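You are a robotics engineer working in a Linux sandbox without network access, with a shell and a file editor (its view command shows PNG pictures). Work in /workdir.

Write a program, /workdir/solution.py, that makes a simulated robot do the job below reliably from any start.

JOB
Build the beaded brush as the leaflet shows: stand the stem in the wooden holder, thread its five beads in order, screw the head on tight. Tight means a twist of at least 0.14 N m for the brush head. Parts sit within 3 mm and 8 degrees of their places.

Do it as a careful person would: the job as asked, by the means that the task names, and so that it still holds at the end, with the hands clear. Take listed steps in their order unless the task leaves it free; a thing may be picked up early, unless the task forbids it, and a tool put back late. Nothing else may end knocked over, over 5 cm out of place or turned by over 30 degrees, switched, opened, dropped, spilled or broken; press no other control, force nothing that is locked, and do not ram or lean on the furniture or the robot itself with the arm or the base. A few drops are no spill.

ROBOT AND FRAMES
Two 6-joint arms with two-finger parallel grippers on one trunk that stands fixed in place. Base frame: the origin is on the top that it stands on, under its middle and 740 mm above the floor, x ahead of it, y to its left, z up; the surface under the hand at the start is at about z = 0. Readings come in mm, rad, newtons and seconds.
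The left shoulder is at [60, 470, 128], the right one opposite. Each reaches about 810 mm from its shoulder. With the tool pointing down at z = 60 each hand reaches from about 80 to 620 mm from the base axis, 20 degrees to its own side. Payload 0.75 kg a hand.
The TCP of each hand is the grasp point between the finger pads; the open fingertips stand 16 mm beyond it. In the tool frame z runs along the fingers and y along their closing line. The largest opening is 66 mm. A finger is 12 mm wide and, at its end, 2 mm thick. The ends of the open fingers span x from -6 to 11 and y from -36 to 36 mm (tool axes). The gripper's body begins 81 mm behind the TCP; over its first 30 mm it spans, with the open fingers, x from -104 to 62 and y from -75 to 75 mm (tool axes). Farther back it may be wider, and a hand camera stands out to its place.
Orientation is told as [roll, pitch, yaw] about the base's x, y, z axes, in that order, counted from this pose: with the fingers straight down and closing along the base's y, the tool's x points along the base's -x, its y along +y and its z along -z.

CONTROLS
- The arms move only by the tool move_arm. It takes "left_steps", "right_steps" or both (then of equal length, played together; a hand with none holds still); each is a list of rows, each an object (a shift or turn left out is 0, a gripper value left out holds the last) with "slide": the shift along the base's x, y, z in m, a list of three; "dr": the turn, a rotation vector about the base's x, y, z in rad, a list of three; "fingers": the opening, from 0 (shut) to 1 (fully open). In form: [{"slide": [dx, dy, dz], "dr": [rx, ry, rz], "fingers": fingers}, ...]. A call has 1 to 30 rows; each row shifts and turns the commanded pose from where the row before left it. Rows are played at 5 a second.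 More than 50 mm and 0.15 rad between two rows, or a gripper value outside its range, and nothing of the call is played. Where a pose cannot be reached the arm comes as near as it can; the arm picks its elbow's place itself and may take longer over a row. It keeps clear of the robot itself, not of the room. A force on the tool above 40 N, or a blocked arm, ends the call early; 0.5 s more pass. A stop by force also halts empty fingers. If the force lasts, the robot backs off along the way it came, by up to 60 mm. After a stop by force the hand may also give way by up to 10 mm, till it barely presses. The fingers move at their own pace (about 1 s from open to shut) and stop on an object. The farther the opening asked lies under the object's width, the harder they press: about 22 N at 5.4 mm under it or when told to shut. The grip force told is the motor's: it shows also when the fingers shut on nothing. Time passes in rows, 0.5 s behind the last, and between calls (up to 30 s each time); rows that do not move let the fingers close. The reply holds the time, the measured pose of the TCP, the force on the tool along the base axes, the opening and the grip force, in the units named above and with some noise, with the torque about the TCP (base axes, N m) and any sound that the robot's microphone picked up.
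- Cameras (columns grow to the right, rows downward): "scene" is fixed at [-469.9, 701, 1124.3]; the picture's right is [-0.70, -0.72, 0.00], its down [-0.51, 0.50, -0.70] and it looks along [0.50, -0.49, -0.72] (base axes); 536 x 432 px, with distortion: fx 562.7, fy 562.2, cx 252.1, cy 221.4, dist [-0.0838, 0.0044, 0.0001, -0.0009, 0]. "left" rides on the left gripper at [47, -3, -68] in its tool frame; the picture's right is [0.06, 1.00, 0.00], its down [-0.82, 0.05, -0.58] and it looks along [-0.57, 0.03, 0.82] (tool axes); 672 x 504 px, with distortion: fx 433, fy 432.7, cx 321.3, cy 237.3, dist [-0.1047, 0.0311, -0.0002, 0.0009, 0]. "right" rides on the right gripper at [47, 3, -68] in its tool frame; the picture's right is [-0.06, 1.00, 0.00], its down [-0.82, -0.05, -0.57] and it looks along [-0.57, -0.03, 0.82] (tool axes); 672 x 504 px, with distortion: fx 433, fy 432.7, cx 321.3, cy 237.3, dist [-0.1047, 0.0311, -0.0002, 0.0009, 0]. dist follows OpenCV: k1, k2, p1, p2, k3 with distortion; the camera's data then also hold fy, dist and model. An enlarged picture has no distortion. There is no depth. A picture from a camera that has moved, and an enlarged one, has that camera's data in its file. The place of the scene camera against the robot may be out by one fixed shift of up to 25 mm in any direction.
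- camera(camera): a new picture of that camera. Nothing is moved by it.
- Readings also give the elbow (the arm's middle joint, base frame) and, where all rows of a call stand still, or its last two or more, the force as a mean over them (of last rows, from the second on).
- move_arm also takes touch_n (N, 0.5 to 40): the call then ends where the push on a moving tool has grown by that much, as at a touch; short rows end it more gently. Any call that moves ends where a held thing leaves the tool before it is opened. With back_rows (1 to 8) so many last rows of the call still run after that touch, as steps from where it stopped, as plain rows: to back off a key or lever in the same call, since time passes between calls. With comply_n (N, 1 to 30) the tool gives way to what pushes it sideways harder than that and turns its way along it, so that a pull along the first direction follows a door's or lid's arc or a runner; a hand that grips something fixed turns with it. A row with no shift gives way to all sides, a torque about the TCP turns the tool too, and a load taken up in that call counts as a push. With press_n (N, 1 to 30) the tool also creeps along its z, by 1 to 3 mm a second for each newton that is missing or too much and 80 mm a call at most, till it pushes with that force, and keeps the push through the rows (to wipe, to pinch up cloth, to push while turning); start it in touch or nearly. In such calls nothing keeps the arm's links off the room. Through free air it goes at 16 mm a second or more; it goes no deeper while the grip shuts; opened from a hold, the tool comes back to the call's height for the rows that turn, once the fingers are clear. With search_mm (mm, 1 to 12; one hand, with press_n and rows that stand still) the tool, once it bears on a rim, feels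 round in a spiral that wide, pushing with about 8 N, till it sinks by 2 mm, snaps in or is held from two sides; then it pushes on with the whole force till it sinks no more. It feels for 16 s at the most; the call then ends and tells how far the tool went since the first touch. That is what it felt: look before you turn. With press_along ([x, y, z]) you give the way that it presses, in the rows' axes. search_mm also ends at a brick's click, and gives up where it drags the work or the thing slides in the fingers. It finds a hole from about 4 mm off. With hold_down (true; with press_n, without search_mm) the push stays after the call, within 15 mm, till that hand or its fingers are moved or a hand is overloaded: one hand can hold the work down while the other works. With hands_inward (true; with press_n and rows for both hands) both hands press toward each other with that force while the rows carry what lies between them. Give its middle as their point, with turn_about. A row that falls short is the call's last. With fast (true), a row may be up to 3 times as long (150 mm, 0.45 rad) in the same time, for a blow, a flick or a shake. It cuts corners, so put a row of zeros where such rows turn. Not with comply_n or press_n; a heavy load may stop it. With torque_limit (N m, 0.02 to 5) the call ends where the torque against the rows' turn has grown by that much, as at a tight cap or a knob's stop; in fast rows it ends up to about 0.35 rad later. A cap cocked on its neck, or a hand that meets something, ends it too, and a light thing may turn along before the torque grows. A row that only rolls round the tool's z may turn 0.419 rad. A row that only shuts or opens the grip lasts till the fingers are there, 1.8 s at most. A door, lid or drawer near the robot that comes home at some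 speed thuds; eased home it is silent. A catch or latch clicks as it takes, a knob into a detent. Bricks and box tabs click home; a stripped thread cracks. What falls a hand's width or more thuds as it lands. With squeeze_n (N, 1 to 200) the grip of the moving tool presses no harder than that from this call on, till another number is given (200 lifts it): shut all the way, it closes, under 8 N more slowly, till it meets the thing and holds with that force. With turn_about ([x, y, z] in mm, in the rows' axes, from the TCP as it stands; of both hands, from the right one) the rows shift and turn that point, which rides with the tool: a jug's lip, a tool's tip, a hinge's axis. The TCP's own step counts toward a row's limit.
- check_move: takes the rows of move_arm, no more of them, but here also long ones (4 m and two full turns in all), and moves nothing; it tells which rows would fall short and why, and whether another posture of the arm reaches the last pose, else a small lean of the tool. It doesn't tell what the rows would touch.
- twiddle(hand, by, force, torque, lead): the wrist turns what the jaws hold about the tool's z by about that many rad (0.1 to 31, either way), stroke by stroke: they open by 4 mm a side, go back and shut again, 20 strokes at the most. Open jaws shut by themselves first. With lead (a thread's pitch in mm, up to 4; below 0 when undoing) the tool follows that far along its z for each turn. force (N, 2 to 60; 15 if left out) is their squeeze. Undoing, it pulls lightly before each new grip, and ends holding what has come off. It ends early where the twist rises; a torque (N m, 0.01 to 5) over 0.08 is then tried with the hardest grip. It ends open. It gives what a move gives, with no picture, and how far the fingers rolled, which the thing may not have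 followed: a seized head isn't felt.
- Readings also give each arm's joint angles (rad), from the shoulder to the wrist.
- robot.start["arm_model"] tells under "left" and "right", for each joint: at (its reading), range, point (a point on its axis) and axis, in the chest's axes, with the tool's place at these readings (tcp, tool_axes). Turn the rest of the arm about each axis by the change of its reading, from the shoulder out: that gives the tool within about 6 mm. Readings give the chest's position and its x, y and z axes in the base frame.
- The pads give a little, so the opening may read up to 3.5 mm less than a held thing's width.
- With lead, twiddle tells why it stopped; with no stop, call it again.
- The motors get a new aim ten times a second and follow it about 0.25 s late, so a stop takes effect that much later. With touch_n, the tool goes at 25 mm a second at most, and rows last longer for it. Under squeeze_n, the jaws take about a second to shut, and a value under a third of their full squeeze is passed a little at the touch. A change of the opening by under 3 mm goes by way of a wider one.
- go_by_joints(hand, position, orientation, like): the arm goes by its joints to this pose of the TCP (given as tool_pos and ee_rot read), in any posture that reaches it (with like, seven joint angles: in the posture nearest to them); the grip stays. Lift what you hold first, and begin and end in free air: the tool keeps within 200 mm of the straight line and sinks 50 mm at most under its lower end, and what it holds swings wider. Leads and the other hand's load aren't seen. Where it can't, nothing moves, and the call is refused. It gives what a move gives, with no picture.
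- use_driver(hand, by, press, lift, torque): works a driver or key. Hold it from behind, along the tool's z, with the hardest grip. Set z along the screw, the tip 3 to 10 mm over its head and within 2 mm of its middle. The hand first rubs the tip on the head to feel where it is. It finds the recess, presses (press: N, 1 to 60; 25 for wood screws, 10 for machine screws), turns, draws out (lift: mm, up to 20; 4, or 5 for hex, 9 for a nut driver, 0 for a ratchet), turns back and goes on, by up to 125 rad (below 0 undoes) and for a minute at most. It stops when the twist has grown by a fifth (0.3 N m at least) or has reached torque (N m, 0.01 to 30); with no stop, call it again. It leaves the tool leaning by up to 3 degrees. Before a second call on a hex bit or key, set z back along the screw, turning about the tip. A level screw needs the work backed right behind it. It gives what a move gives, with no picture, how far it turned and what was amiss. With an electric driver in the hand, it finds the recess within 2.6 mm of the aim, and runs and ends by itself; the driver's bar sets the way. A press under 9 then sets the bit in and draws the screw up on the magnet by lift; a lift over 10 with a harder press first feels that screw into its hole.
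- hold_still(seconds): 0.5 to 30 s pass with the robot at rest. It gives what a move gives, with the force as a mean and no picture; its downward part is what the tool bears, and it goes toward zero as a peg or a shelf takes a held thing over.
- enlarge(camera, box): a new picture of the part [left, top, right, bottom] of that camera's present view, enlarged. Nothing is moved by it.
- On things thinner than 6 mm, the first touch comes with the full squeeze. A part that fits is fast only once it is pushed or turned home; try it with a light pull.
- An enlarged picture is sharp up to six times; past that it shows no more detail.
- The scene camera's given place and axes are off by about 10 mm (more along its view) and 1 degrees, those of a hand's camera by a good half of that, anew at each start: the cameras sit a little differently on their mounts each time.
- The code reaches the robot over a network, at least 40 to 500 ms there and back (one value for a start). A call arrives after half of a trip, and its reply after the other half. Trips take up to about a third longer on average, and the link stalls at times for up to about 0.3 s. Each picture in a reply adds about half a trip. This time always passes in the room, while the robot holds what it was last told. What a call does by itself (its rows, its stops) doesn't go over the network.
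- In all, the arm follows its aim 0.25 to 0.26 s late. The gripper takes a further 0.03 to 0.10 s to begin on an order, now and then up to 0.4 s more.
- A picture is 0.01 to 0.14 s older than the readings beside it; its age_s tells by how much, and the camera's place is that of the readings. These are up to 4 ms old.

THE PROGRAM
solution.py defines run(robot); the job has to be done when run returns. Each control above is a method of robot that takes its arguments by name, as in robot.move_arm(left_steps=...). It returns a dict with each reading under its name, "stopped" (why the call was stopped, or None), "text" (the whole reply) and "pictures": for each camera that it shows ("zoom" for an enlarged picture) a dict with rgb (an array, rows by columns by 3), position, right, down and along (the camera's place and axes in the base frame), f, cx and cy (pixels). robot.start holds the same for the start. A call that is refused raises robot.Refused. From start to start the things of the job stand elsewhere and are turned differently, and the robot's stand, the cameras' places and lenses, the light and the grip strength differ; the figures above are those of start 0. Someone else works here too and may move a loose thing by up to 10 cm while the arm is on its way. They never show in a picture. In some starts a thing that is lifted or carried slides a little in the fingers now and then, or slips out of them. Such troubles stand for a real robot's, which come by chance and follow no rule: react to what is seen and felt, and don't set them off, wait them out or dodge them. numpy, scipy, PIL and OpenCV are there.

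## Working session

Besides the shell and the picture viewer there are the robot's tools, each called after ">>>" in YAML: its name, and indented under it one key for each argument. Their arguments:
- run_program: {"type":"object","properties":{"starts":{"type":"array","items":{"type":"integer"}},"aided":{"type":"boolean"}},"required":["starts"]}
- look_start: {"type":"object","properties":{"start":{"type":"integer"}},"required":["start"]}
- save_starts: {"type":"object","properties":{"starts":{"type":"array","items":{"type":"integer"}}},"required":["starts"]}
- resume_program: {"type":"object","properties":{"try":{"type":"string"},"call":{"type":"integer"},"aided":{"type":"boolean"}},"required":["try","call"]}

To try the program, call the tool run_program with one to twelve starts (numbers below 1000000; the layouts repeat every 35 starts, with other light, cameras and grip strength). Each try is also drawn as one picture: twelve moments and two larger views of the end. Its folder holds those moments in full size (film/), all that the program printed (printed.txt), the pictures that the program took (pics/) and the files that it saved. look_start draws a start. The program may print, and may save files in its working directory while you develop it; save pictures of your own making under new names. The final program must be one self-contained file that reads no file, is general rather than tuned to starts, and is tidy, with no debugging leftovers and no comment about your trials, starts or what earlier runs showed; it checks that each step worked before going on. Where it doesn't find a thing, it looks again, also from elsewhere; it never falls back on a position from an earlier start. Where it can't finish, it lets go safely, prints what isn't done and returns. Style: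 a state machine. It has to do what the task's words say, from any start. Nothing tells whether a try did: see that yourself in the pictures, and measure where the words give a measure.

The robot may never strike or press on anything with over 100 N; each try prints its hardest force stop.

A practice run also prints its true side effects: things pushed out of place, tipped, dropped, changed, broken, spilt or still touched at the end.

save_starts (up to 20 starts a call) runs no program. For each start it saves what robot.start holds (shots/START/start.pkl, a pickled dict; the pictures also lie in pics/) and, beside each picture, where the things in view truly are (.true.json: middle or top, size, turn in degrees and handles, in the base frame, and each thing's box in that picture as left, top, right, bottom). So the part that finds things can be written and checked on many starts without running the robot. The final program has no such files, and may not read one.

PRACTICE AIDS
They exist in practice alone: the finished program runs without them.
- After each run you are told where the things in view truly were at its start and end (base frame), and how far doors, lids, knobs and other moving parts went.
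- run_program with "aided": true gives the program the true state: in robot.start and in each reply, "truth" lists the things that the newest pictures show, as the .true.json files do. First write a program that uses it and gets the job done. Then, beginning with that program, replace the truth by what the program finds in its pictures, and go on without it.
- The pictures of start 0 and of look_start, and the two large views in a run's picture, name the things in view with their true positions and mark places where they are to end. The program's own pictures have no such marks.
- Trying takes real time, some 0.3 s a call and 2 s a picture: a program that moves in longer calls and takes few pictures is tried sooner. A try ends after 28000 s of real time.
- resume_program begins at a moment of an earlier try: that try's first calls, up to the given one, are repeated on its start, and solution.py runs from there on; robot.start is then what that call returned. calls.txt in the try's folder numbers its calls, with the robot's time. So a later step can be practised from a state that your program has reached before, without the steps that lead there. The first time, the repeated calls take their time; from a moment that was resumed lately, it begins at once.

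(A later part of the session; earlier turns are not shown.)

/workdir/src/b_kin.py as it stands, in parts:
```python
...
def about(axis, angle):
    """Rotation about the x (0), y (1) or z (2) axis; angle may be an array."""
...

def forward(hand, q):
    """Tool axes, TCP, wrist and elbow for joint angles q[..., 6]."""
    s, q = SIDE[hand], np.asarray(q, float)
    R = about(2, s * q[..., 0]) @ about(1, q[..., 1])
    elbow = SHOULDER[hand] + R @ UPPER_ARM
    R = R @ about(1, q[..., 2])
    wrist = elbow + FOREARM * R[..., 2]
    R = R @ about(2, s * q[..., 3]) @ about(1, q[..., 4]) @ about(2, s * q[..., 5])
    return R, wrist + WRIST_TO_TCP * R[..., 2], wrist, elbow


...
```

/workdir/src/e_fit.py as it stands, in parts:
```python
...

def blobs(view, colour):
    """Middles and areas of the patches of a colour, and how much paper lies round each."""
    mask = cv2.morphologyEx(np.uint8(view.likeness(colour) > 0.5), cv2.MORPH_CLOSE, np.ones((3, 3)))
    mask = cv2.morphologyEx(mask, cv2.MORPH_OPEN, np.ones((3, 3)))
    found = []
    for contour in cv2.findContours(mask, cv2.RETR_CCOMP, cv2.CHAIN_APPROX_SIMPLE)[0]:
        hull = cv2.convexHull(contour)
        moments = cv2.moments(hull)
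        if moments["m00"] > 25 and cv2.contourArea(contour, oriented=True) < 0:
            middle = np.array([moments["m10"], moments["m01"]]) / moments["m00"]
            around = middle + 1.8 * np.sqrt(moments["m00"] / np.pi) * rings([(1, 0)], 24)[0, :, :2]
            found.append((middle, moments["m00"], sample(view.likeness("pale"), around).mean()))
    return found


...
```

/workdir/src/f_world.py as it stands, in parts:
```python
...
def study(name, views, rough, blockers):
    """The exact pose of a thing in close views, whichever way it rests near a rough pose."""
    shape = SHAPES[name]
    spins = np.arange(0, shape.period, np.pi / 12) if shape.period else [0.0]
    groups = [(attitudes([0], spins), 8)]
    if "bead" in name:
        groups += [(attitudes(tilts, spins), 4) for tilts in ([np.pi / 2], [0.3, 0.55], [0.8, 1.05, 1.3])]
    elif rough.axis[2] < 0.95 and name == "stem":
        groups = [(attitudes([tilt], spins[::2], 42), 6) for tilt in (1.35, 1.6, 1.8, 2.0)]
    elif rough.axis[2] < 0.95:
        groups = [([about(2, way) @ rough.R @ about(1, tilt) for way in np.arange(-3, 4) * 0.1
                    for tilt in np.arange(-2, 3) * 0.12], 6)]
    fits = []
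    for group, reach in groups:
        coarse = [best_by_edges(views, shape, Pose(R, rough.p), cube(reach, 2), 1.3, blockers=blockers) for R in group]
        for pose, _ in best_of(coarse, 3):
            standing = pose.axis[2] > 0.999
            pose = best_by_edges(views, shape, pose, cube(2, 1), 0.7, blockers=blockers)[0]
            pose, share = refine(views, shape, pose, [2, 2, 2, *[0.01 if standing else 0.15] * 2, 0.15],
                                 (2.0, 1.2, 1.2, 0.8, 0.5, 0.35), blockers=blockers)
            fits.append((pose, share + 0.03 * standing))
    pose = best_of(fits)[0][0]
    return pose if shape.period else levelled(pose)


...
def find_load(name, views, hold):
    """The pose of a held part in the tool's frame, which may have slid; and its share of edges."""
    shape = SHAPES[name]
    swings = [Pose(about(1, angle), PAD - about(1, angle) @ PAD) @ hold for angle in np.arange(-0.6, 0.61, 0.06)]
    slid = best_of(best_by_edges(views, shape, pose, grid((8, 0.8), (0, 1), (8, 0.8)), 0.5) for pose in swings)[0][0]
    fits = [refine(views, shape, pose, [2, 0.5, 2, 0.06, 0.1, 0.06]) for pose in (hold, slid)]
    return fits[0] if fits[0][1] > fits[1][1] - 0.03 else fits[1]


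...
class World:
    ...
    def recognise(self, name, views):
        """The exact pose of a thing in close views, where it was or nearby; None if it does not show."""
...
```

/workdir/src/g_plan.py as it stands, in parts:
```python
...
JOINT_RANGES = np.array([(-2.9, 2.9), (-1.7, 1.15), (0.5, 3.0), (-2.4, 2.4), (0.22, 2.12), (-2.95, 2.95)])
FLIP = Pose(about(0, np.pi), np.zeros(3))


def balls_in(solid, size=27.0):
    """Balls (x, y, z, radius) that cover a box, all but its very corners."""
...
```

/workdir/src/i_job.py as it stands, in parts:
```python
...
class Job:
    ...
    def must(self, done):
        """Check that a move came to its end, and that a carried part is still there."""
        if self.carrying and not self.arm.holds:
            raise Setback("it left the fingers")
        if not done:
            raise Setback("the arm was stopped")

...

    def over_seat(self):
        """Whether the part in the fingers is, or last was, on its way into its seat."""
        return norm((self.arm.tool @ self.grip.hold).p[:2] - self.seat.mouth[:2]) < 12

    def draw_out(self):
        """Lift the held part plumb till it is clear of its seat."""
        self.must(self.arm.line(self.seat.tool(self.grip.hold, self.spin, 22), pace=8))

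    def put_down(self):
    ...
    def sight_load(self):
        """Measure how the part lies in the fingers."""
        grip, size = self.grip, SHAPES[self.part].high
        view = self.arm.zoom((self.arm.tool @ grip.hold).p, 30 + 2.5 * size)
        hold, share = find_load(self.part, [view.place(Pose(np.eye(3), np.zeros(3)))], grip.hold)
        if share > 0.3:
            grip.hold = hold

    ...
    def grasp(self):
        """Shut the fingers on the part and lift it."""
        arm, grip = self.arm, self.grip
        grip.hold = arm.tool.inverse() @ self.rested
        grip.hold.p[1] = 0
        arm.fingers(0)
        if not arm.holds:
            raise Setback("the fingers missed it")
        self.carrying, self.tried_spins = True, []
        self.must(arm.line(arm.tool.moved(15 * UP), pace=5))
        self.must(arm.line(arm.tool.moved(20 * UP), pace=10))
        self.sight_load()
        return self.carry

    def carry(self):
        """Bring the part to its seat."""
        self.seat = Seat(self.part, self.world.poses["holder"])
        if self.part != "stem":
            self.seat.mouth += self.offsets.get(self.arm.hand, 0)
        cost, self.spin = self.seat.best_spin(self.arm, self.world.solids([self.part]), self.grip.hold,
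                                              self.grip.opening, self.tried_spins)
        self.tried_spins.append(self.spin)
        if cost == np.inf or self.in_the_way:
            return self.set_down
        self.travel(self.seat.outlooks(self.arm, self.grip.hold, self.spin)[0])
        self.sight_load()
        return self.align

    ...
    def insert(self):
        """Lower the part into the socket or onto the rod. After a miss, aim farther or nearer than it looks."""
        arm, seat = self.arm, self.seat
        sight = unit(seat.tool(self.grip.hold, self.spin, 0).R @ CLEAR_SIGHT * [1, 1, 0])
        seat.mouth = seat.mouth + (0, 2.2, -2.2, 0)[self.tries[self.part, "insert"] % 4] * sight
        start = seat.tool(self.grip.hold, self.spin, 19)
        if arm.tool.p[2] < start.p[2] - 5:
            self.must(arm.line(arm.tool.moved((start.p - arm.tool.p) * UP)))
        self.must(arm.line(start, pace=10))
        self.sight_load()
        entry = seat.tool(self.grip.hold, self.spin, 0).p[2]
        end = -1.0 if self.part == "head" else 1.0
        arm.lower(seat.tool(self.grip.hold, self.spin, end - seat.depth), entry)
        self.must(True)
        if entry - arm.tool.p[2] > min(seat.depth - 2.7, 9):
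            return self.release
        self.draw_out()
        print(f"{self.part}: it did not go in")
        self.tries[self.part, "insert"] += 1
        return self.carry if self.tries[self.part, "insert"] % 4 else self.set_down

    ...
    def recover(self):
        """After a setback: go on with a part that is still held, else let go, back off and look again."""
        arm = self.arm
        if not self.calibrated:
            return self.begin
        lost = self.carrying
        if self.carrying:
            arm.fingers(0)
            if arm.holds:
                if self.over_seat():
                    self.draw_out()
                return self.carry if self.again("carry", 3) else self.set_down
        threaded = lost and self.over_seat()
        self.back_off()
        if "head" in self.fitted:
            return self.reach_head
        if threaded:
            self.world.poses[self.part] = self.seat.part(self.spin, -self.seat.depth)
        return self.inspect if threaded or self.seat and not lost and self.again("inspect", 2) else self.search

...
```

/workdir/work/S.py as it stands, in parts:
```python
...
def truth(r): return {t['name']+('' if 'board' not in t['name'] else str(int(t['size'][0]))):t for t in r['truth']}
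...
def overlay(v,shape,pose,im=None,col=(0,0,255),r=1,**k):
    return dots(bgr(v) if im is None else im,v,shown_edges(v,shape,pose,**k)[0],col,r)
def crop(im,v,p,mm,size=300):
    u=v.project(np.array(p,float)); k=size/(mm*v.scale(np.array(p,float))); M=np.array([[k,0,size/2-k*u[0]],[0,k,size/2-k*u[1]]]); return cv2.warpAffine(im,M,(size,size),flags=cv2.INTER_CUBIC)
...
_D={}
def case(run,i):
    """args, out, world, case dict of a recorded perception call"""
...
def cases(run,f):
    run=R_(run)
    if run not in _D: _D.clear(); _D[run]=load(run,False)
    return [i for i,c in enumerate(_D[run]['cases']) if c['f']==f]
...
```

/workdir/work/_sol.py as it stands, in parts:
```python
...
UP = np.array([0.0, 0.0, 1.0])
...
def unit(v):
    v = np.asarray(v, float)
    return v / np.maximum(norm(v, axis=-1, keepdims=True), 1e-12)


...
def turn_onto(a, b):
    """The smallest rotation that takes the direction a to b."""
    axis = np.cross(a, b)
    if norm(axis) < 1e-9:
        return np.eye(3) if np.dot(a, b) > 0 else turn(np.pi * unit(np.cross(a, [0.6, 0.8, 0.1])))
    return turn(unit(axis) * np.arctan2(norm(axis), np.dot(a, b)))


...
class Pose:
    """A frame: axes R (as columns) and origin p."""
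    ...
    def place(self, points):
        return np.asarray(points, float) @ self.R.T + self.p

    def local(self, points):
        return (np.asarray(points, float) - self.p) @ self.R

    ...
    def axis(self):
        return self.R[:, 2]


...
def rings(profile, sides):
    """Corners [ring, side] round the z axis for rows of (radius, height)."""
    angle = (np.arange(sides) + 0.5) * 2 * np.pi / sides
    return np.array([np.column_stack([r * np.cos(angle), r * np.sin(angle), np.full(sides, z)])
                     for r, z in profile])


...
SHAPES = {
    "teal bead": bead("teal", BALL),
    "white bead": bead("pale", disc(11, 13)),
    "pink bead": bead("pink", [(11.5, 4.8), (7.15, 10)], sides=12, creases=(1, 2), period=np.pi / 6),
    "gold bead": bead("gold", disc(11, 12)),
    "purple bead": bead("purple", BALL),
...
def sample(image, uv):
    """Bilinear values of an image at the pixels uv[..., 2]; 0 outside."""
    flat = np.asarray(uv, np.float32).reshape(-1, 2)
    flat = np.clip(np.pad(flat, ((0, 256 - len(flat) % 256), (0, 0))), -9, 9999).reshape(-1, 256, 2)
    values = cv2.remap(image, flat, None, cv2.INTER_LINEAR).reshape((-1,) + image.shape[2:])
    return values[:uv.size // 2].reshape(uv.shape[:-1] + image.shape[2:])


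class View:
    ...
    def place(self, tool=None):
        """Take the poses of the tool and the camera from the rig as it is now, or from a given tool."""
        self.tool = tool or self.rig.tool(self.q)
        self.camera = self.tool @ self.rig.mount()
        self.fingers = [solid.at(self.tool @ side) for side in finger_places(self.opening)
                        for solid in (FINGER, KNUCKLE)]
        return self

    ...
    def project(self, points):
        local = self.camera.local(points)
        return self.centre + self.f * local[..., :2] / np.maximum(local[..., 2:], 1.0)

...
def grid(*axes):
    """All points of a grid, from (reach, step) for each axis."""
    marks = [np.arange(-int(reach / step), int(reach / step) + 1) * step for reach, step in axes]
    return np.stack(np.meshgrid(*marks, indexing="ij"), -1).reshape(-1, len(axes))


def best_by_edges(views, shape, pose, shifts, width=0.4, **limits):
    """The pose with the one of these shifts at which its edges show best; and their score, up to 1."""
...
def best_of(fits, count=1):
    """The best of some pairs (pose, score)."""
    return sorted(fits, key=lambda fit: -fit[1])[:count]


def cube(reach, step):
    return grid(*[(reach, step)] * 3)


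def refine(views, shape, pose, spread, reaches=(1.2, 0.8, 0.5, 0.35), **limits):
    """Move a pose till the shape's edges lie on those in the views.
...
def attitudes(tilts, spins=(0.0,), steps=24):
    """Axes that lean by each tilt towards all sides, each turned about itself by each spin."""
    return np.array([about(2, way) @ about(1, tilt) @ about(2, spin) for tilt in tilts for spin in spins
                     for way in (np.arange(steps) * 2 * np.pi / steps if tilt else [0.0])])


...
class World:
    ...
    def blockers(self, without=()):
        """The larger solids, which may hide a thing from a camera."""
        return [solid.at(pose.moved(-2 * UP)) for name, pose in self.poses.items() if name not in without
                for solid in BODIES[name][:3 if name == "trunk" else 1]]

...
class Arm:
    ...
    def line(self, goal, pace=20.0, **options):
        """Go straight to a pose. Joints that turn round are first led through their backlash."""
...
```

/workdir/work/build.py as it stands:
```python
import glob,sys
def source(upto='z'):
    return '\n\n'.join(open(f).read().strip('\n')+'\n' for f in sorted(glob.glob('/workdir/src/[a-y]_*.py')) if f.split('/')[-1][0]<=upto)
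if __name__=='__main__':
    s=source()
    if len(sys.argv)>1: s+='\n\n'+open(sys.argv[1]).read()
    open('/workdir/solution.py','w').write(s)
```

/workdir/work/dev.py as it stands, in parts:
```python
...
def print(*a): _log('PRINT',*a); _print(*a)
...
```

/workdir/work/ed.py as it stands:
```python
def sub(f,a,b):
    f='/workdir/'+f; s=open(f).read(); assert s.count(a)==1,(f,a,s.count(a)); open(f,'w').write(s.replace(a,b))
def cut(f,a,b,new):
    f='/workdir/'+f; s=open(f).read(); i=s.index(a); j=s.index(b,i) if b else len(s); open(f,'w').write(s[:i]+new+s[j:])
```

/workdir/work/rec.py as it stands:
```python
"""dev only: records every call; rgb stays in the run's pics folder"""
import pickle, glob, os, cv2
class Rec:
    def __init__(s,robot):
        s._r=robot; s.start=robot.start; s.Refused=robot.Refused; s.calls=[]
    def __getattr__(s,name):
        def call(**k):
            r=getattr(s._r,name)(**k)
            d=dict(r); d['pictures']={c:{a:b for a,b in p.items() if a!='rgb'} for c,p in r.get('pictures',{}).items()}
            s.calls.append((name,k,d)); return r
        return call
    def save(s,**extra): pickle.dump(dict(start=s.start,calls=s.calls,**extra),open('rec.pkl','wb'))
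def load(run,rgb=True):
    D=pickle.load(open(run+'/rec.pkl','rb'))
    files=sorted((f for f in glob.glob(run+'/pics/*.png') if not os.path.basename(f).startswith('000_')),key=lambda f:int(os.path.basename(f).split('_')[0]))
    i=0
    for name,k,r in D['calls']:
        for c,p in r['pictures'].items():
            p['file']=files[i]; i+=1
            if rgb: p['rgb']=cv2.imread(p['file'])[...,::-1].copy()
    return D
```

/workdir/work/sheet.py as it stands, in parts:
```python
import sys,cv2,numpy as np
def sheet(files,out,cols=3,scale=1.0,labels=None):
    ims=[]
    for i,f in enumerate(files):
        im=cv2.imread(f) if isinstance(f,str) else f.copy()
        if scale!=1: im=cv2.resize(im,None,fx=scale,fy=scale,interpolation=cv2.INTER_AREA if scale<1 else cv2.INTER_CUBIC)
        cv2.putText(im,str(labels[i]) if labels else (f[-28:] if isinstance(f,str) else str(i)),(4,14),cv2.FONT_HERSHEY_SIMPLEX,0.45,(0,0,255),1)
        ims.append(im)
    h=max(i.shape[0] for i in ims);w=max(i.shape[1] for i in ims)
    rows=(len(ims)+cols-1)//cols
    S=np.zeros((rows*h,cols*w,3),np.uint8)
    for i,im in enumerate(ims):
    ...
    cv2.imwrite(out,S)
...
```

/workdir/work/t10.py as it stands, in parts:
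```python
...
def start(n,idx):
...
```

```bash
cd /workdir/work; export OMP_NUM_THREADS=1 OPENBLAS_NUM_THREADS=1; cat > t52.py <<'E'
from S import *
import multiprocessing as mp
def agreeing(views, shape, pose, blockers):
    moved=[]
    for view in views:
        shifts = grid((2, 0.25), (2, 0.25)) @ turn_onto(UP, unit(pose.p - view.camera.p))[:, :2].T
        own = best_by_edges([view], shape, pose, shifts, 0.4, blockers=blockers)[0]
        moved.append(copy.copy(view)); moved[-1].camera = view.camera.moved(pose.p - own.p)
    return moved
def dark(view, shape, pose):
    side=np.sign(pose.local(view.camera.p)[2]); mouth=pose.place([0,0,side*(shape.high-0.4)])
    cos=side*pose.axis@unit(view.camera.p-mouth)
    a,b=(sample(view.colours,view.project(pose.place(rings([(r,side*(shape.high-0.4))],12)[0])))[:,2] for r in (1.3,4.2))
    return cos,np.median(b)-np.mean(a)
def study2(name, views, rough, blockers,reg):
    shape = SHAPES[name]
    spins = np.arange(0, shape.period, np.pi / 12) if shape.period else [0.0]
    groups = [(attitudes([0], spins), 8)]
    groups += [(attitudes(tilts, spins), 4) for tilts in ([np.pi / 2], [0.3, 0.55], [0.8, 1.05, 1.3])]
    fits = []
    for group, reach in groups:
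        coarse = [best_by_edges(views, shape, Pose(R, rough.p), cube(reach, 2), 1.3, blockers=blockers) for R in group]
        for pose, _ in best_of(coarse, 3):
            standing = pose.axis[2] > 0.999
            pose = best_by_edges(views, shape, pose, cube(2, 1), 0.7, blockers=blockers)[0]
            V=agreeing(views,shape,pose,blockers) if reg else views
            pose, share = refine(V, shape, pose, [2, 2, 2, *[0.01 if standing else 0.15] * 2, 0.15],
                                 (2.0, 1.2, 1.2, 0.8, 0.5, 0.35), blockers=blockers)
            fits.append((np.degrees(np.arccos(abs(pose.axis[2]).clip(max=1))), share, standing,[dark(v,shape,pose) for v in V]))
    return fits
def one(r):
    run,i,name,tt,ot=r
    (w,name,views),out,W,c=case(run,i)
    b=w.blockers([name])
    return r,[study2(name,views,out,b,reg) for reg in (0,1)]
if __name__=='__main__':
    idx=[r for r in pickle.load(open('cache/idx.pkl','rb')) if 'bead' in r[2] and r[3] is not None and r[4] is not None]
    with mp.Pool(2) as p: R=p.map(one,idx,chunksize=5)
    pickle.dump(R,open('cache/t52.pkl','wb'))
E
time python3 t52.py; cat > t53.py <<'E'
import pickle,numpy as np
np.set_printoptions(suppress=True,linewidth=200,precision=2)
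R=pickle.load(open('cache/t52.pkl','rb'))
for name in ('teal','white','pink','gold','purple'):
    for reg in (0,1):
      for k in (0,.1):
        m=[];dg=[];db=[]
        for r,F in R:
            if name not in r[2]: continue
            tt=min(r[3],180-r[3]); sc=lambda f:f[1]+k*np.mean([np.clip(d/.3,-1,1)*(c>.3) for c,d in f[3]])
            good=[f for f in F[reg] if abs(f[0]-tt)<8]; bad=[f for f in F[reg] if abs(f[0]-tt)>14]
            if not good: m.append(-1); continue
            g=max(good,key=sc); b=max(bad,key=sc); m.append(sc(g)-sc(b)); dg+=[d for c,d in g[3] if c>.3]; db+=[d for c,d in b[3] if c>.3]
        print(name,reg,k,len(m),'margins',np.sort(m)[:6],'median %.2f'%np.median(m),'dark good',np.percentile(dg,[0,5,50]),'bad',np.percentile(db,[50,95]))
E
python3 t53.py
```

```text
teal 0 0 29 margins [-0.04 -0.02 -0.01  0.    0.01  0.01] median 0.05 dark good [0.   0.19 1.19] bad [0.04 0.92]
teal 0 0.1 29 margins [-0.04 -0.01  0.01  0.02  0.03  0.03] median 0.07 dark good [0.   0.19 1.19] bad [0.43 1.22]
teal 1 0 29 margins [-0.03 -0.01  0.01  0.01  0.02  0.02] median 0.04 dark good [-0.    0.22  1.21] bad [0.49 1.11]
teal 1 0.1 29 margins [-0.03 -0.01  0.02  0.02  0.03  0.03] median 0.05 dark good [-0.    0.22  1.21] bad [0.61 1.22]
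white 0 0 25 margins [0.02 0.09 0.1  0.1  0.11 0.12] median 0.16 dark good [-0.01  0.46  0.88] bad [-0.03  0.01]
white 0 0.1 25 margins [0.13 0.18 0.19 0.19 0.19 0.22] median 0.28 dark good [-0.01  0.46  0.88] bad [-0.02  0.01]
white 1 0 25 margins [0.11 0.16 0.16 0.16 0.17 0.18] median 0.21 dark good [-0.01  0.52  0.89] bad [-0.03  0.  ]
white 1 0.1 25 margins [0.2  0.22 0.24 0.27 0.28 0.28] median 0.32 dark good [-0.01  0.52  0.89] bad [-0.02  0.  ]
pink 0 0 23 margins [0.12 0.12 0.14 0.15 0.15 0.15] median 0.19 dark good [0.2  0.72 1.42] bad [0.01 0.17]
pink 0 0.1 23 margins [0.18 0.21 0.21 0.22 0.23 0.23] median 0.28 dark good [0.2  0.72 1.42] bad [0.08 0.26]
pink 1 0 23 margins [0.16 0.16 0.21 0.21 0.21 0.22] median 0.25 dark good [0.36 0.77 1.44] bad [0.01 0.18]
pink 1 0.1 23 margins [0.24 0.25 0.26 0.29 0.3  0.31] median 0.34 dark good [0.36 0.77 1.44] bad [0.08 0.23]
gold 0 0 31 margins [0.04 0.07 0.07 0.08 0.09 0.09] median 0.17 dark good [-0.02  0.88  1.28] bad [-0.    0.48]
gold 0 0.1 31 margins [0.15 0.17 0.18 0.18 0.19 0.2 ] median 0.26 dark good [-0.02  0.88  1.28] bad [0.01 0.51]
gold 1 0 31 margins [0.12 0.13 0.14 0.14 0.14 0.15] median 0.26 dark good [0.05 0.88 1.27] bad [-0.03  0.25]
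gold 1 0.1 31 margins [0.23 0.23 0.24 0.24 0.26 0.26] median 0.35 dark good [0.08 0.88 1.27] bad [-0.01  0.44]
purple 0 0 21 margins [-0.02 -0.01 -0.01  0.01  0.03  0.03] median 0.04 dark good [0.39 0.76 1.26] bad [0.49 1.03]
purple 0 0.1 21 margins [-0.01 -0.    0.02  0.03  0.03  0.04] median 0.05 dark good [0.39 0.76 1.26] bad [0.52 1.03]
purple 1 0 21 margins [-0.02 -0.01 -0.01  0.01  0.02  0.03] median 0.08 dark good [0.71 0.81 1.35] bad [0.39 1.  ]
purple 1 0.1 21 margins [-0.02 -0.01 -0.01  0.01  0.02  0.03] median 0.08 dark good [0.71 0.81 1.35] bad [0.39 1.  ]
real	2m52.676s
user	5m35.099s
sys	0m1.250s
```

```bash
cd /workdir/work; cat > t54.py <<'E'
import pickle,numpy as np
np.set_printoptions(suppress=True,linewidth=200,precision=2)
R=pickle.load(open('cache/t52.pkl','rb'))
for r,F in R:
    if r[2] not in('teal bead','purple bead'): continue
    f=F[1]; g=max([x for x in f if x[0]<8],key=lambda x:x[1]); b=max([x for x in f if x[0]>14],key=lambda x:x[1])
    if g[1]-b[1]<.03: print(r[0][-11:],r[1],r[2][:4],'good %.0f %.2f'%g[:2],np.array(g[3]).T.ravel(),'bad %.0f %.2f'%b[:2],np.array(b[3]).T.ravel())
E
python3 t54.py
```

```text
/021_start2 10 teal good 0 0.35 [0.42 0.54 0.74 0.05 0.   1.2 ] bad 81 0.34 [0.22 0.53 0.46 0.   0.03 0.01]
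/021_start2 11 teal good 3 0.58 [0.71 0.73 0.86 1.18 1.16 1.66] bad 36 0.55 [ 0.86  0.67  0.54 -0.13 -0.12  0.03]
/021_start2 23 teal good 0 0.57 [1.   0.79 0.81 0.   1.17 2.19] bad 19 0.60 [0.95 0.88 0.59 0.   0.74 1.13]
/021_start2 24 teal good 0 0.60 [0.7  0.66 0.68 1.1  0.79 1.57] bad 16 0.58 [0.81 0.85 0.6  0.76 0.42 0.86]
/021_start4 10 teal good 0 0.57 [0.72 0.72 0.72 1.34 1.61 0.96] bad 18 0.54 [0.8  0.58 0.91 0.56 0.78 0.41]
023_start33 42 purp good 1 0.57 [0.69 0.72 0.72 1.3  1.02 1.9 ] bad 19 0.56 [0.78 0.91 0.57 0.53 0.39 0.88]
024_start19 45 purp good 0 0.60 [0.72 0.71 0.71 1.41 0.9  1.96] bad 18 0.58 [0.79 0.9  0.56 0.62 0.39 0.97]
024_start30 10 teal good 0 0.60 [0.72 0.88 0.89 1.14 1.01 1.27] bad 19 0.61 [0.8  0.99 0.92 0.51 0.47 0.6 ]
024_start33 10 teal good 0 0.55 [0.7  0.71 0.71 1.65 2.17 1.11] bad 17 0.52 [0.68 0.51 0.86 0.84 1.27 0.49]
024_start33 42 purp good 0 0.55 [0.7  0.73 0.72 1.35 0.86 1.92] bad 19 0.56 [0.78 0.92 0.55 0.51 0.32 0.8 ]
025_start33 14 teal good 0 0.51 [0.72 0.72 0.7  1.61 1.17 1.97] bad 35 0.49 [ 0.77  0.99  0.33 -0.34 -0.13 -0.13]
025_start33 46 purp good 0 0.55 [0.71 0.73 0.74 1.42 0.86 1.89] bad 19 0.57 [0.79 0.92 0.58 0.55 0.33 0.84]
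025_start40 43 purp good 0 0.53 [0.67 0.72 0.77 0.98 1.21 0.83] bad 21 0.53 [0.7  0.8  0.94 0.42 0.38 0.27]
025_start43 10 teal good 0 0.57 [0.68 0.7  0.69 0.76 0.93 1.37] bad 22 0.56 [0.9  0.84 0.63 0.2  0.2  0.49]
```

```bash
cd /workdir/work; cat > t53.py <<'E'
import pickle,numpy as np
np.set_printoptions(suppress=True,linewidth=200,precision=2)
R=pickle.load(open('cache/t52.pkl','rb'))
for name in ('teal','white','pink','gold','purple'):
    for reg in (0,1):
      for k in (.1,.2):
        m=[];e=[]
        for r,F in R:
            if name not in r[2]: continue
            tt=min(r[3],180-r[3]); sc=lambda f:f[1]+.03*f[2]+k*np.mean([np.clip(d,-.5,1.5)*(c>.3) for c,d in f[3]])
            good=[f for f in F[reg] if abs(f[0]-tt)<8]; bad=[f for f in F[reg] if abs(f[0]-tt)>=8]
            if not good: m.append(-1); continue
            g=max(good,key=sc); b=max(bad,key=sc); m.append(sc(g)-sc(b)); e.append(abs(g[0]-tt))
        print(name,reg,k,len(m),'margins',np.sort(m)[:6],'median %.2f'%np.median(m),'err',np.sort(e)[-4:])
E
python3 t53.py
```

```text
teal 0 0.1 29 margins [0.03 0.04 0.05 0.06 0.06 0.08] median 0.12 err [0.26 0.29 2.39 3.06]
teal 0 0.2 29 margins [0.04 0.05 0.05 0.06 0.07 0.11] median 0.16 err [0.29 2.39 3.06 3.91]
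teal 1 0.1 29 margins [0.03 0.08 0.08 0.08 0.08 0.1 ] median 0.12 err [1.92 1.94 3.05 3.17]
teal 1 0.2 29 margins [0.06 0.1  0.12 0.12 0.13 0.14] median 0.16 err [1.92 1.94 3.05 3.17]
white 0 0.1 25 margins [0.13 0.18 0.18 0.19 0.2  0.22] median 0.28 err [0.25 0.36 2.7  6.52]
white 0 0.2 25 margins [0.22 0.25 0.25 0.26 0.26 0.27] median 0.37 err [0.36 2.7  4.66 6.52]
white 1 0.1 25 margins [0.21 0.22 0.23 0.23 0.27 0.29] median 0.33 err [0.34 0.37 1.64 1.71]
white 1 0.2 25 margins [0.23 0.25 0.28 0.31 0.35 0.38] median 0.42 err [0.34 0.37 1.64 1.71]
pink 0 0.1 23 margins [0.23 0.26 0.26 0.27 0.28 0.28] median 0.34 err [0.51 0.52 0.53 1.23]
pink 0 0.2 23 margins [0.31 0.32 0.34 0.36 0.39 0.39] median 0.47 err [0.51 0.52 0.53 1.23]
pink 1 0.1 23 margins [0.2  0.32 0.34 0.36 0.36 0.37] median 0.39 err [0.9  1.04 1.1  1.25]
pink 1 0.2 23 margins [0.24 0.44 0.45 0.47 0.49 0.5 ] median 0.52 err [0.9  1.04 1.1  1.25]
gold 0 0.1 31 margins [0.2  0.21 0.22 0.23 0.23 0.24] median 0.30 err [0.8  0.81 0.9  2.49]
gold 0 0.2 31 margins [0.27 0.33 0.35 0.35 0.35 0.37] median 0.42 err [0.8  0.81 0.9  2.49]
gold 1 0.1 31 margins [0.28 0.29 0.29 0.3  0.31 0.32] median 0.37 err [0.77 0.97 1.16 1.36]
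gold 1 0.2 31 margins [0.42 0.42 0.42 0.44 0.45 0.45] median 0.49 err [0.77 0.97 1.16 1.36]
purple 0 0.1 21 margins [0.05 0.08 0.08 0.08 0.08 0.09] median 0.13 err [0.22 0.3  2.01 2.67]
purple 0 0.2 21 margins [0.07 0.11 0.12 0.13 0.13 0.14] median 0.17 err [1.9  2.01 2.38 2.67]
purple 1 0.1 21 margins [0.07 0.08 0.08 0.08 0.09 0.09] median 0.14 err [0.32 0.33 2.21 2.63]
purple 1 0.2 21 margins [0.1  0.12 0.13 0.14 0.15 0.15] median 0.20 err [0.32 0.33 2.21 2.63]
```

```bash
cd /workdir/work; export OMP_NUM_THREADS=1 OPENBLAS_NUM_THREADS=1; cat > t55.py <<'E'
from t52 import *
import S
def one(run):
    try: ii=cases(run,'find_load')
    except Exception: return []
    out=[]
    for i in ii:
        if 'bead' not in S._D[run]['cases'][i]['part']: continue
        (name,views,hold),(pose,share),W,c=case(run,i); v=views[0]
        r=S._D[run]['calls'][v_call(run,i)][2]; T=v.truth.get(name)
        tool=v.rig.tool(v.q); est=np.degrees(np.arccos(abs((tool@pose).axis[2])))
        out.append((run[-11:],i,name[:4],round(share,2),*np.round(dark(v,SHAPES[name],pose),2),round(est),T and min(T['tilt'],180-T['tilt'])))
    return out
def v_call(run,i): return S._D[run]['cases'][i]['call']-1
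if __name__=='__main__':
    with mp.Pool(2) as p: R=sum(p.map(one,sorted(glob.glob('/workdir/runs/02[1-9]_*'))),[])
    pickle.dump(R,open('cache/t55.pkl','wb'))
    for n in ('teal','whit','pink','gold','purp'):
        a=np.array([r[3:6] for r in R if r[2]==n]); print(n,len(a),'share',np.percentile(a[:,0],[0,5,50]),'cos',np.percentile(a[:,1],[0,5,50]),'dark',np.percentile(a[:,2],[0,5,10,50]))
    for r in R:
        if r[5]<.3 or r[7] is None or abs(r[6]-r[7])>6: print(*r)
E
python3 t55.py
```

```text
teal 75 share [0.46 0.51 0.59] cos [0.28 0.34 0.43] dark [-0.15  0.05  0.29  0.95]
whit 66 share [0.56 0.58 0.66] cos [0.44 0.52 0.6 ] dark [0.31 0.49 0.54 0.76]
pink 71 share [0.57 0.6  0.64] cos [0.01 0.39 0.57] dark [-0.04  0.75  0.83  1.13]
gold 66 share [0.51 0.52 0.59] cos [0.24 0.4  0.61] dark [0.85 0.92 1.04 1.26]
purp 63 share [0.57 0.59 0.63] cos [0.34 0.36 0.57] dark [0.7  0.78 0.81 1.09]
021_start17 29 pink 0.75 0.01 -0.04 89 89
021_start17 30 pink 0.73 0.01 0.0 1 1
021_start17 32 pink 0.74 0.01 -0.0 1 1
/021_start2 14 teal 0.51 0.82 -0.15 25 2
/021_start2 15 teal 0.53 0.86 -0.01 6 26
/021_start2 17 teal 0.59 0.87 0.06 0 31
/021_start2 19 teal 0.56 0.87 0.02 1 31
/021_start2 21 teal 0.51 0.87 0.02 0 30
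025_start42 13 teal 0.46 0.47 0.08 56 5
025_start42 14 teal 0.49 0.47 0.07 2 49
025_start42 16 teal 0.48 0.48 0.13 2 51
```

```bash
cd /workdir/work; export OMP_NUM_THREADS=1 OPENBLAS_NUM_THREADS=1; python3 - <<'E'
from ed import *
sub('src/e_fit.py','''def blobs(view, colour):''','''def made_to_agree(views, shape, pose, blockers):
    """Copies of views, each with its camera shifted a little so that it shows the shape at this pose."""
    copies = []
    for view in views:
        shifts = grid((2, 0.25), (2, 0.25)) @ turn_onto(UP, unit(pose.p - view.camera.p))[:, :2].T
        own = best_by_edges([view], shape, pose, shifts, blockers=blockers)[0]
        copies.append(copy.copy(view))
        copies[-1].camera = view.camera.moved(pose.p - own.p)
    return copies


def bore_shades(views, shape, pose):
    """How much darker a bead's bore is than the face round it, in each of the views that look into it."""
    shades = []
    for view in views:
        eye = pose.local(view.camera.p)
        mouth = np.sign(eye[2]) * (shape.high - 0.4)
        if shape.bore and abs(unit(eye - mouth * UP)[2]) > 0.28:
            bore, face = sample(view.colours, view.project(pose.place(rings([(1.3, mouth), (4.2, mouth)], 12))))[..., 2]
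            shades.append(np.clip(np.median(face) - bore.mean(), -0.5, 1.5))
    return shades


def blobs(view, colour):''')
sub('src/f_world.py','''            pose, share = refine(views, shape, pose, [2, 2, 2, *[0.01 if standing else 0.15] * 2, 0.15],
                                 (2.0, 1.2, 1.2, 0.8, 0.5, 0.35), blockers=blockers)
            fits.append((pose, share + 0.03 * standing))
''','''            agreed = made_to_agree(views, shape, pose, blockers) if shape.bore else views
            pose, share = refine(agreed, shape, pose, [2, 2, 2, *[0.01 if standing else 0.15] * 2, 0.15],
                                 (2.0, 1.2, 1.2, 0.8, 0.5, 0.35), blockers=blockers)
            fits.append((pose, share + 0.03 * standing + 0.2 * sum(bore_shades(agreed, shape, pose)) / len(views)))
''')
sub('src/f_world.py','''    return fits[0] if fits[0][1] > fits[1][1] - 0.03 else fits[1]
''','''    pose, share = fits[0] if fits[0][1] > fits[1][1] - 0.03 else fits[1]
    if min(bore_shades(views, shape, pose), default=1) < 0.2:
        rolled = study(name, views, pose, []) @ FLIP
        if min(bore_shades(views, shape, rolled), default=0) > 0.4:
            pose = rolled
    return pose, share
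''')
sub('src/g_plan.py','''FLIP = Pose(about(0, np.pi), np.zeros(3))
''','')
sub('src/b_kin.py','''def forward(hand, q):''','''FLIP = Pose(about(0, np.pi), np.zeros(3))


def forward(hand, q):''')
E
cat > t56.py <<'E'
from S import *
for run,ii in (('021_start2',(14,15,17,19,21)),('025_start42',(13,14,16,23,24))):
    for i in ii:
        (name,views,hold),(pose,share),W,c=case(run,i); v=views[0]
        t=time.time(); p,s=find_load(name,views,hold); tool=v.rig.tool(v.q)
        print(run,i,'old %.0f new %.0f true'%tuple(np.degrees(np.arccos((tool@x).axis[2])) for x in (pose,p)),v.truth[name]['tilt'],p.p-pose.p,p.axis,np.array(bore_shades(views,SHAPES[name],p)),'%.1fs'%(time.time()-t))
(w,name,views),out,W,c=case('025_start42',10); p=w.recognise(name,views); print(p.p,p.axis)
E
python3 t56.py
```

```text
021_start2 14 old 25 new 2 true 2 [ 0.31  0.21 -0.27] [-0.36 -0.36 -0.86] [0.66] 0.4s
021_start2 15 old 6 new 25 true 26 [-0.15  0.19 -0.02] [-0.35 -0.36 -0.86] [0.57] 0.4s
021_start2 17 old 0 new 30 true 31 [-0.13  0.22 -0.09] [-0.36 -0.36 -0.86] [0.7] 0.4s
021_start2 19 old 1 new 30 true 31 [ 0.03 -0.03  0.17] [-0.37 -0.36 -0.86] [0.48] 0.4s
021_start2 21 old 0 new 0 true 30 [0. 0. 0.] [ 0.06 -0.09 -0.99] [0.02] 0.4s
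025_start42 13 old 56 new 56 true 5 [0. 0. 0.] [-0.49  0.01 -0.87] [0.08] 0.4s
025_start42 14 old 2 new 2 true 49 [0. 0. 0.] [-0.49  0.   -0.87] [0.07] 0.4s
025_start42 16 old 2 new 2 true 51 [0. 0. 0.] [-0.48  0.01 -0.88] [0.13] 0.4s
025_start42 23 old 0 new 0 true 1 [0. 0. 0.] [-0.59 -0.   -0.81] [1.45] 0.1s
025_start42 24 old 22 new 22 true 21 [0. 0. 0.] [-0.57  0.   -0.82] [0.7] 0.1s
[207.03 328.56   6.81] [-0.01 -0.01  1.  ]
```

```bash
cd /workdir/work; export OMP_NUM_THREADS=1 OPENBLAS_NUM_THREADS=1; cat > t57.py <<'E'
from S import *
ims=[]
for run,i in (('021_start2',21),('025_start42',14),('025_start42',24)):
    (name,views,hold),(pose,share),W,c=case(run,i); v=views[0]
    p=study(name,views,pose,[]); print(p.axis,p.p-pose.p,bore_shades(views,SHAPES[name],p))
    ims.append(crop(overlay(v,SHAPES[name],p,r=1.5),v,p.p,36,400))
cv2.imwrite('o.png',np.hstack(ims))
E
python3 t57.py
```

```text
[0.37 0.36 0.86] [-0.39 -0.04 -0.12] [np.float32(0.21993393)]
[-0.37  0.02  0.93] [ 1.42 -0.3  -1.83] [np.float32(-0.5)]
[0.57 0.   0.82] [-0.46 -0.   -0.22] [np.float32(0.5468906)]
```

View /workdir/work/o.png

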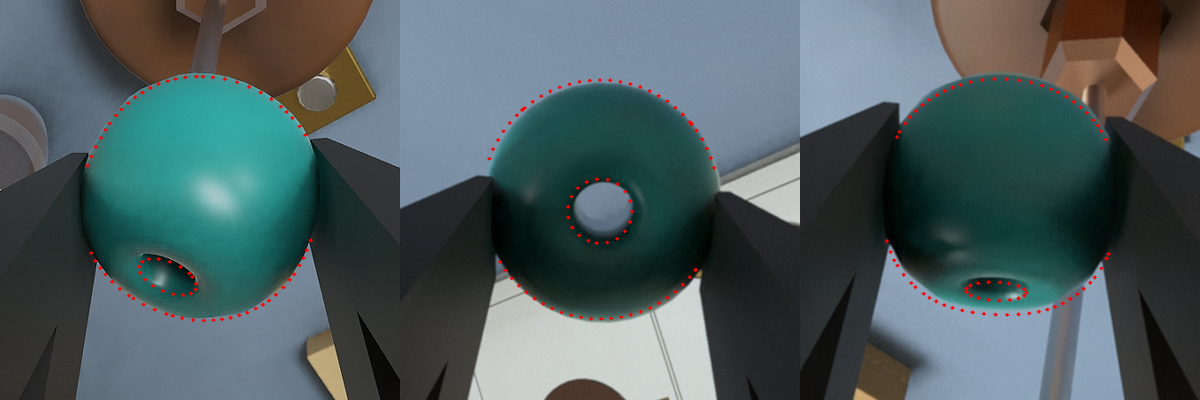

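```bash
cd /workdir/work; export OMP_NUM_THREADS=1 OPENBLAS_NUM_THREADS=1; python3 - <<'E'
from ed import *
sub('src/e_fit.py','''in each of the views that look into it."""''','''in the views that look into it but not through."""''')
sub('src/e_fit.py','''        if shape.bore and abs(unit(eye - mouth * UP)[2]) > 0.28:''','''        if shape.bore and 0.28 < abs(unit(eye - mouth * UP)[2]) < 0.93:''')
sub('src/f_world.py','''        rolled = study(name, views, pose, []) @ FLIP
        if min(bore_shades(views, shape, rolled), default=0) > 0.4:
            pose = rolled
''','''        pose = refine(views, shape, study(name, views, pose, []) @ FLIP, [2, 0.5, 2, 0.06, 0.1, 0.06])[0]
''')
sub('src/i_job.py','''        self.must(True)
        if entry - arm.tool.p[2] > min(seat.depth - 2.7, 9):
            return self.release
''','''        self.must(True)
        self.sight_load()
        if entry - arm.tool.p[2] > min(seat.depth - 2.7, 9) and self.off_seat() < 7:
            return self.release
''')
sub('src/i_job.py','''    def over_seat(self):
        """Whether the part in the fingers is, or last was, on its way into its seat."""
        return norm((self.arm.tool @ self.grip.hold).p[:2] - self.seat.mouth[:2]) < 12

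    def draw_out(self):
        """Lift the held part plumb till it is clear of its seat."""
        self.must(self.arm.line(self.seat.tool(self.grip.hold, self.spin, 22), pace=8))
''','''    def off_seat(self):
        """How far the part in the fingers is, or last was, beside the plumb line through its seat."""
        return norm((self.arm.tool @ self.grip.hold).p[:2] - self.seat.mouth[:2])

    def draw_out(self):
        """Lift the held part plumb till it is clear of its seat."""
        tool, clear = self.arm.tool, self.seat.tool(self.grip.hold, self.spin, 22)
        self.must(self.arm.line(tool.moved(((clear.p - tool.p) * UP).clip(0)), pace=8))
''')
sub('src/i_job.py','''                if self.over_seat():
''','''                if self.off_seat() < 18:
''')
sub('src/i_job.py','''lost and self.over_seat()''','''lost and self.off_seat() < 12''')
sub('src/i_job.py','''        if arm.tool.p[2] < start.p[2] - 5:
            self.must(arm.line(arm.tool.moved((start.p - arm.tool.p) * UP)))
''','''        if arm.tool.p[2] < start.p[2] - 5:
            self.draw_out()
''')
E
python3 t56.py; cd ..; python3 work/build.py work/dev.py
```

```text
021_start2 14 old 25 new 2 true 2 [ 0.13 -0.03 -0.46] [-0.35 -0.36 -0.86] [0.56] 0.4s
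021_start2 15 old 6 new 25 true 26 [-0.12 -0.04 -0.06] [-0.35 -0.37 -0.86] [0.49] 0.4s
021_start2 17 old 0 new 30 true 31 [-0.09 -0.02 -0.2 ] [-0.35 -0.36 -0.86] [0.6] 0.4s
021_start2 19 old 1 new 30 true 31 [-0.16 -0.03 -0.02] [-0.36 -0.36 -0.86] [0.34] 0.4s
021_start2 21 old 0 new 30 true 30 [-0.14 -0.03 -0.06] [-0.37 -0.36 -0.86] [0.32] 0.4s
025_start42 13 old 56 new 5 true 5 [ 1.25 -0.08 -2.09] [ 0.37 -0.   -0.93] [] 0.4s
025_start42 14 old 2 new 50 true 49 [ 1.23 -0.05 -2.01] [ 0.37 -0.01 -0.93] [] 0.4s
025_start42 16 old 2 new 51 true 51 [ 1.28 -0.09 -2.14] [ 0.37 -0.01 -0.93] [] 0.4s
025_start42 23 old 0 new 0 true 1 [0. 0. 0.] [-0.59 -0.   -0.81] [1.45] 0.1s
025_start42 24 old 22 new 22 true 21 [0. 0. 0.] [-0.57  0.   -0.82] [0.7] 0.1s
[207.03 328.56   6.81] [-0.01 -0.01  1.  ]
```

```bash
cd /workdir/work; python3 - <<'E'
from ed import *
sub('src/i_job.py','''        self.must(arm.line(arm.tool.moved(20 * UP), pace=10))
        self.sight_load()
''','''        self.must(arm.line(arm.tool.moved(20 * UP), pace=10))
''')
sub('src/i_job.py','''        """Bring the part to its seat."""
''','''        """Bring the part to its seat."""
        self.sight_load()
''')
E
cd ..; python3 work/build.py work/dev.py
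```

```text
(no output)
```

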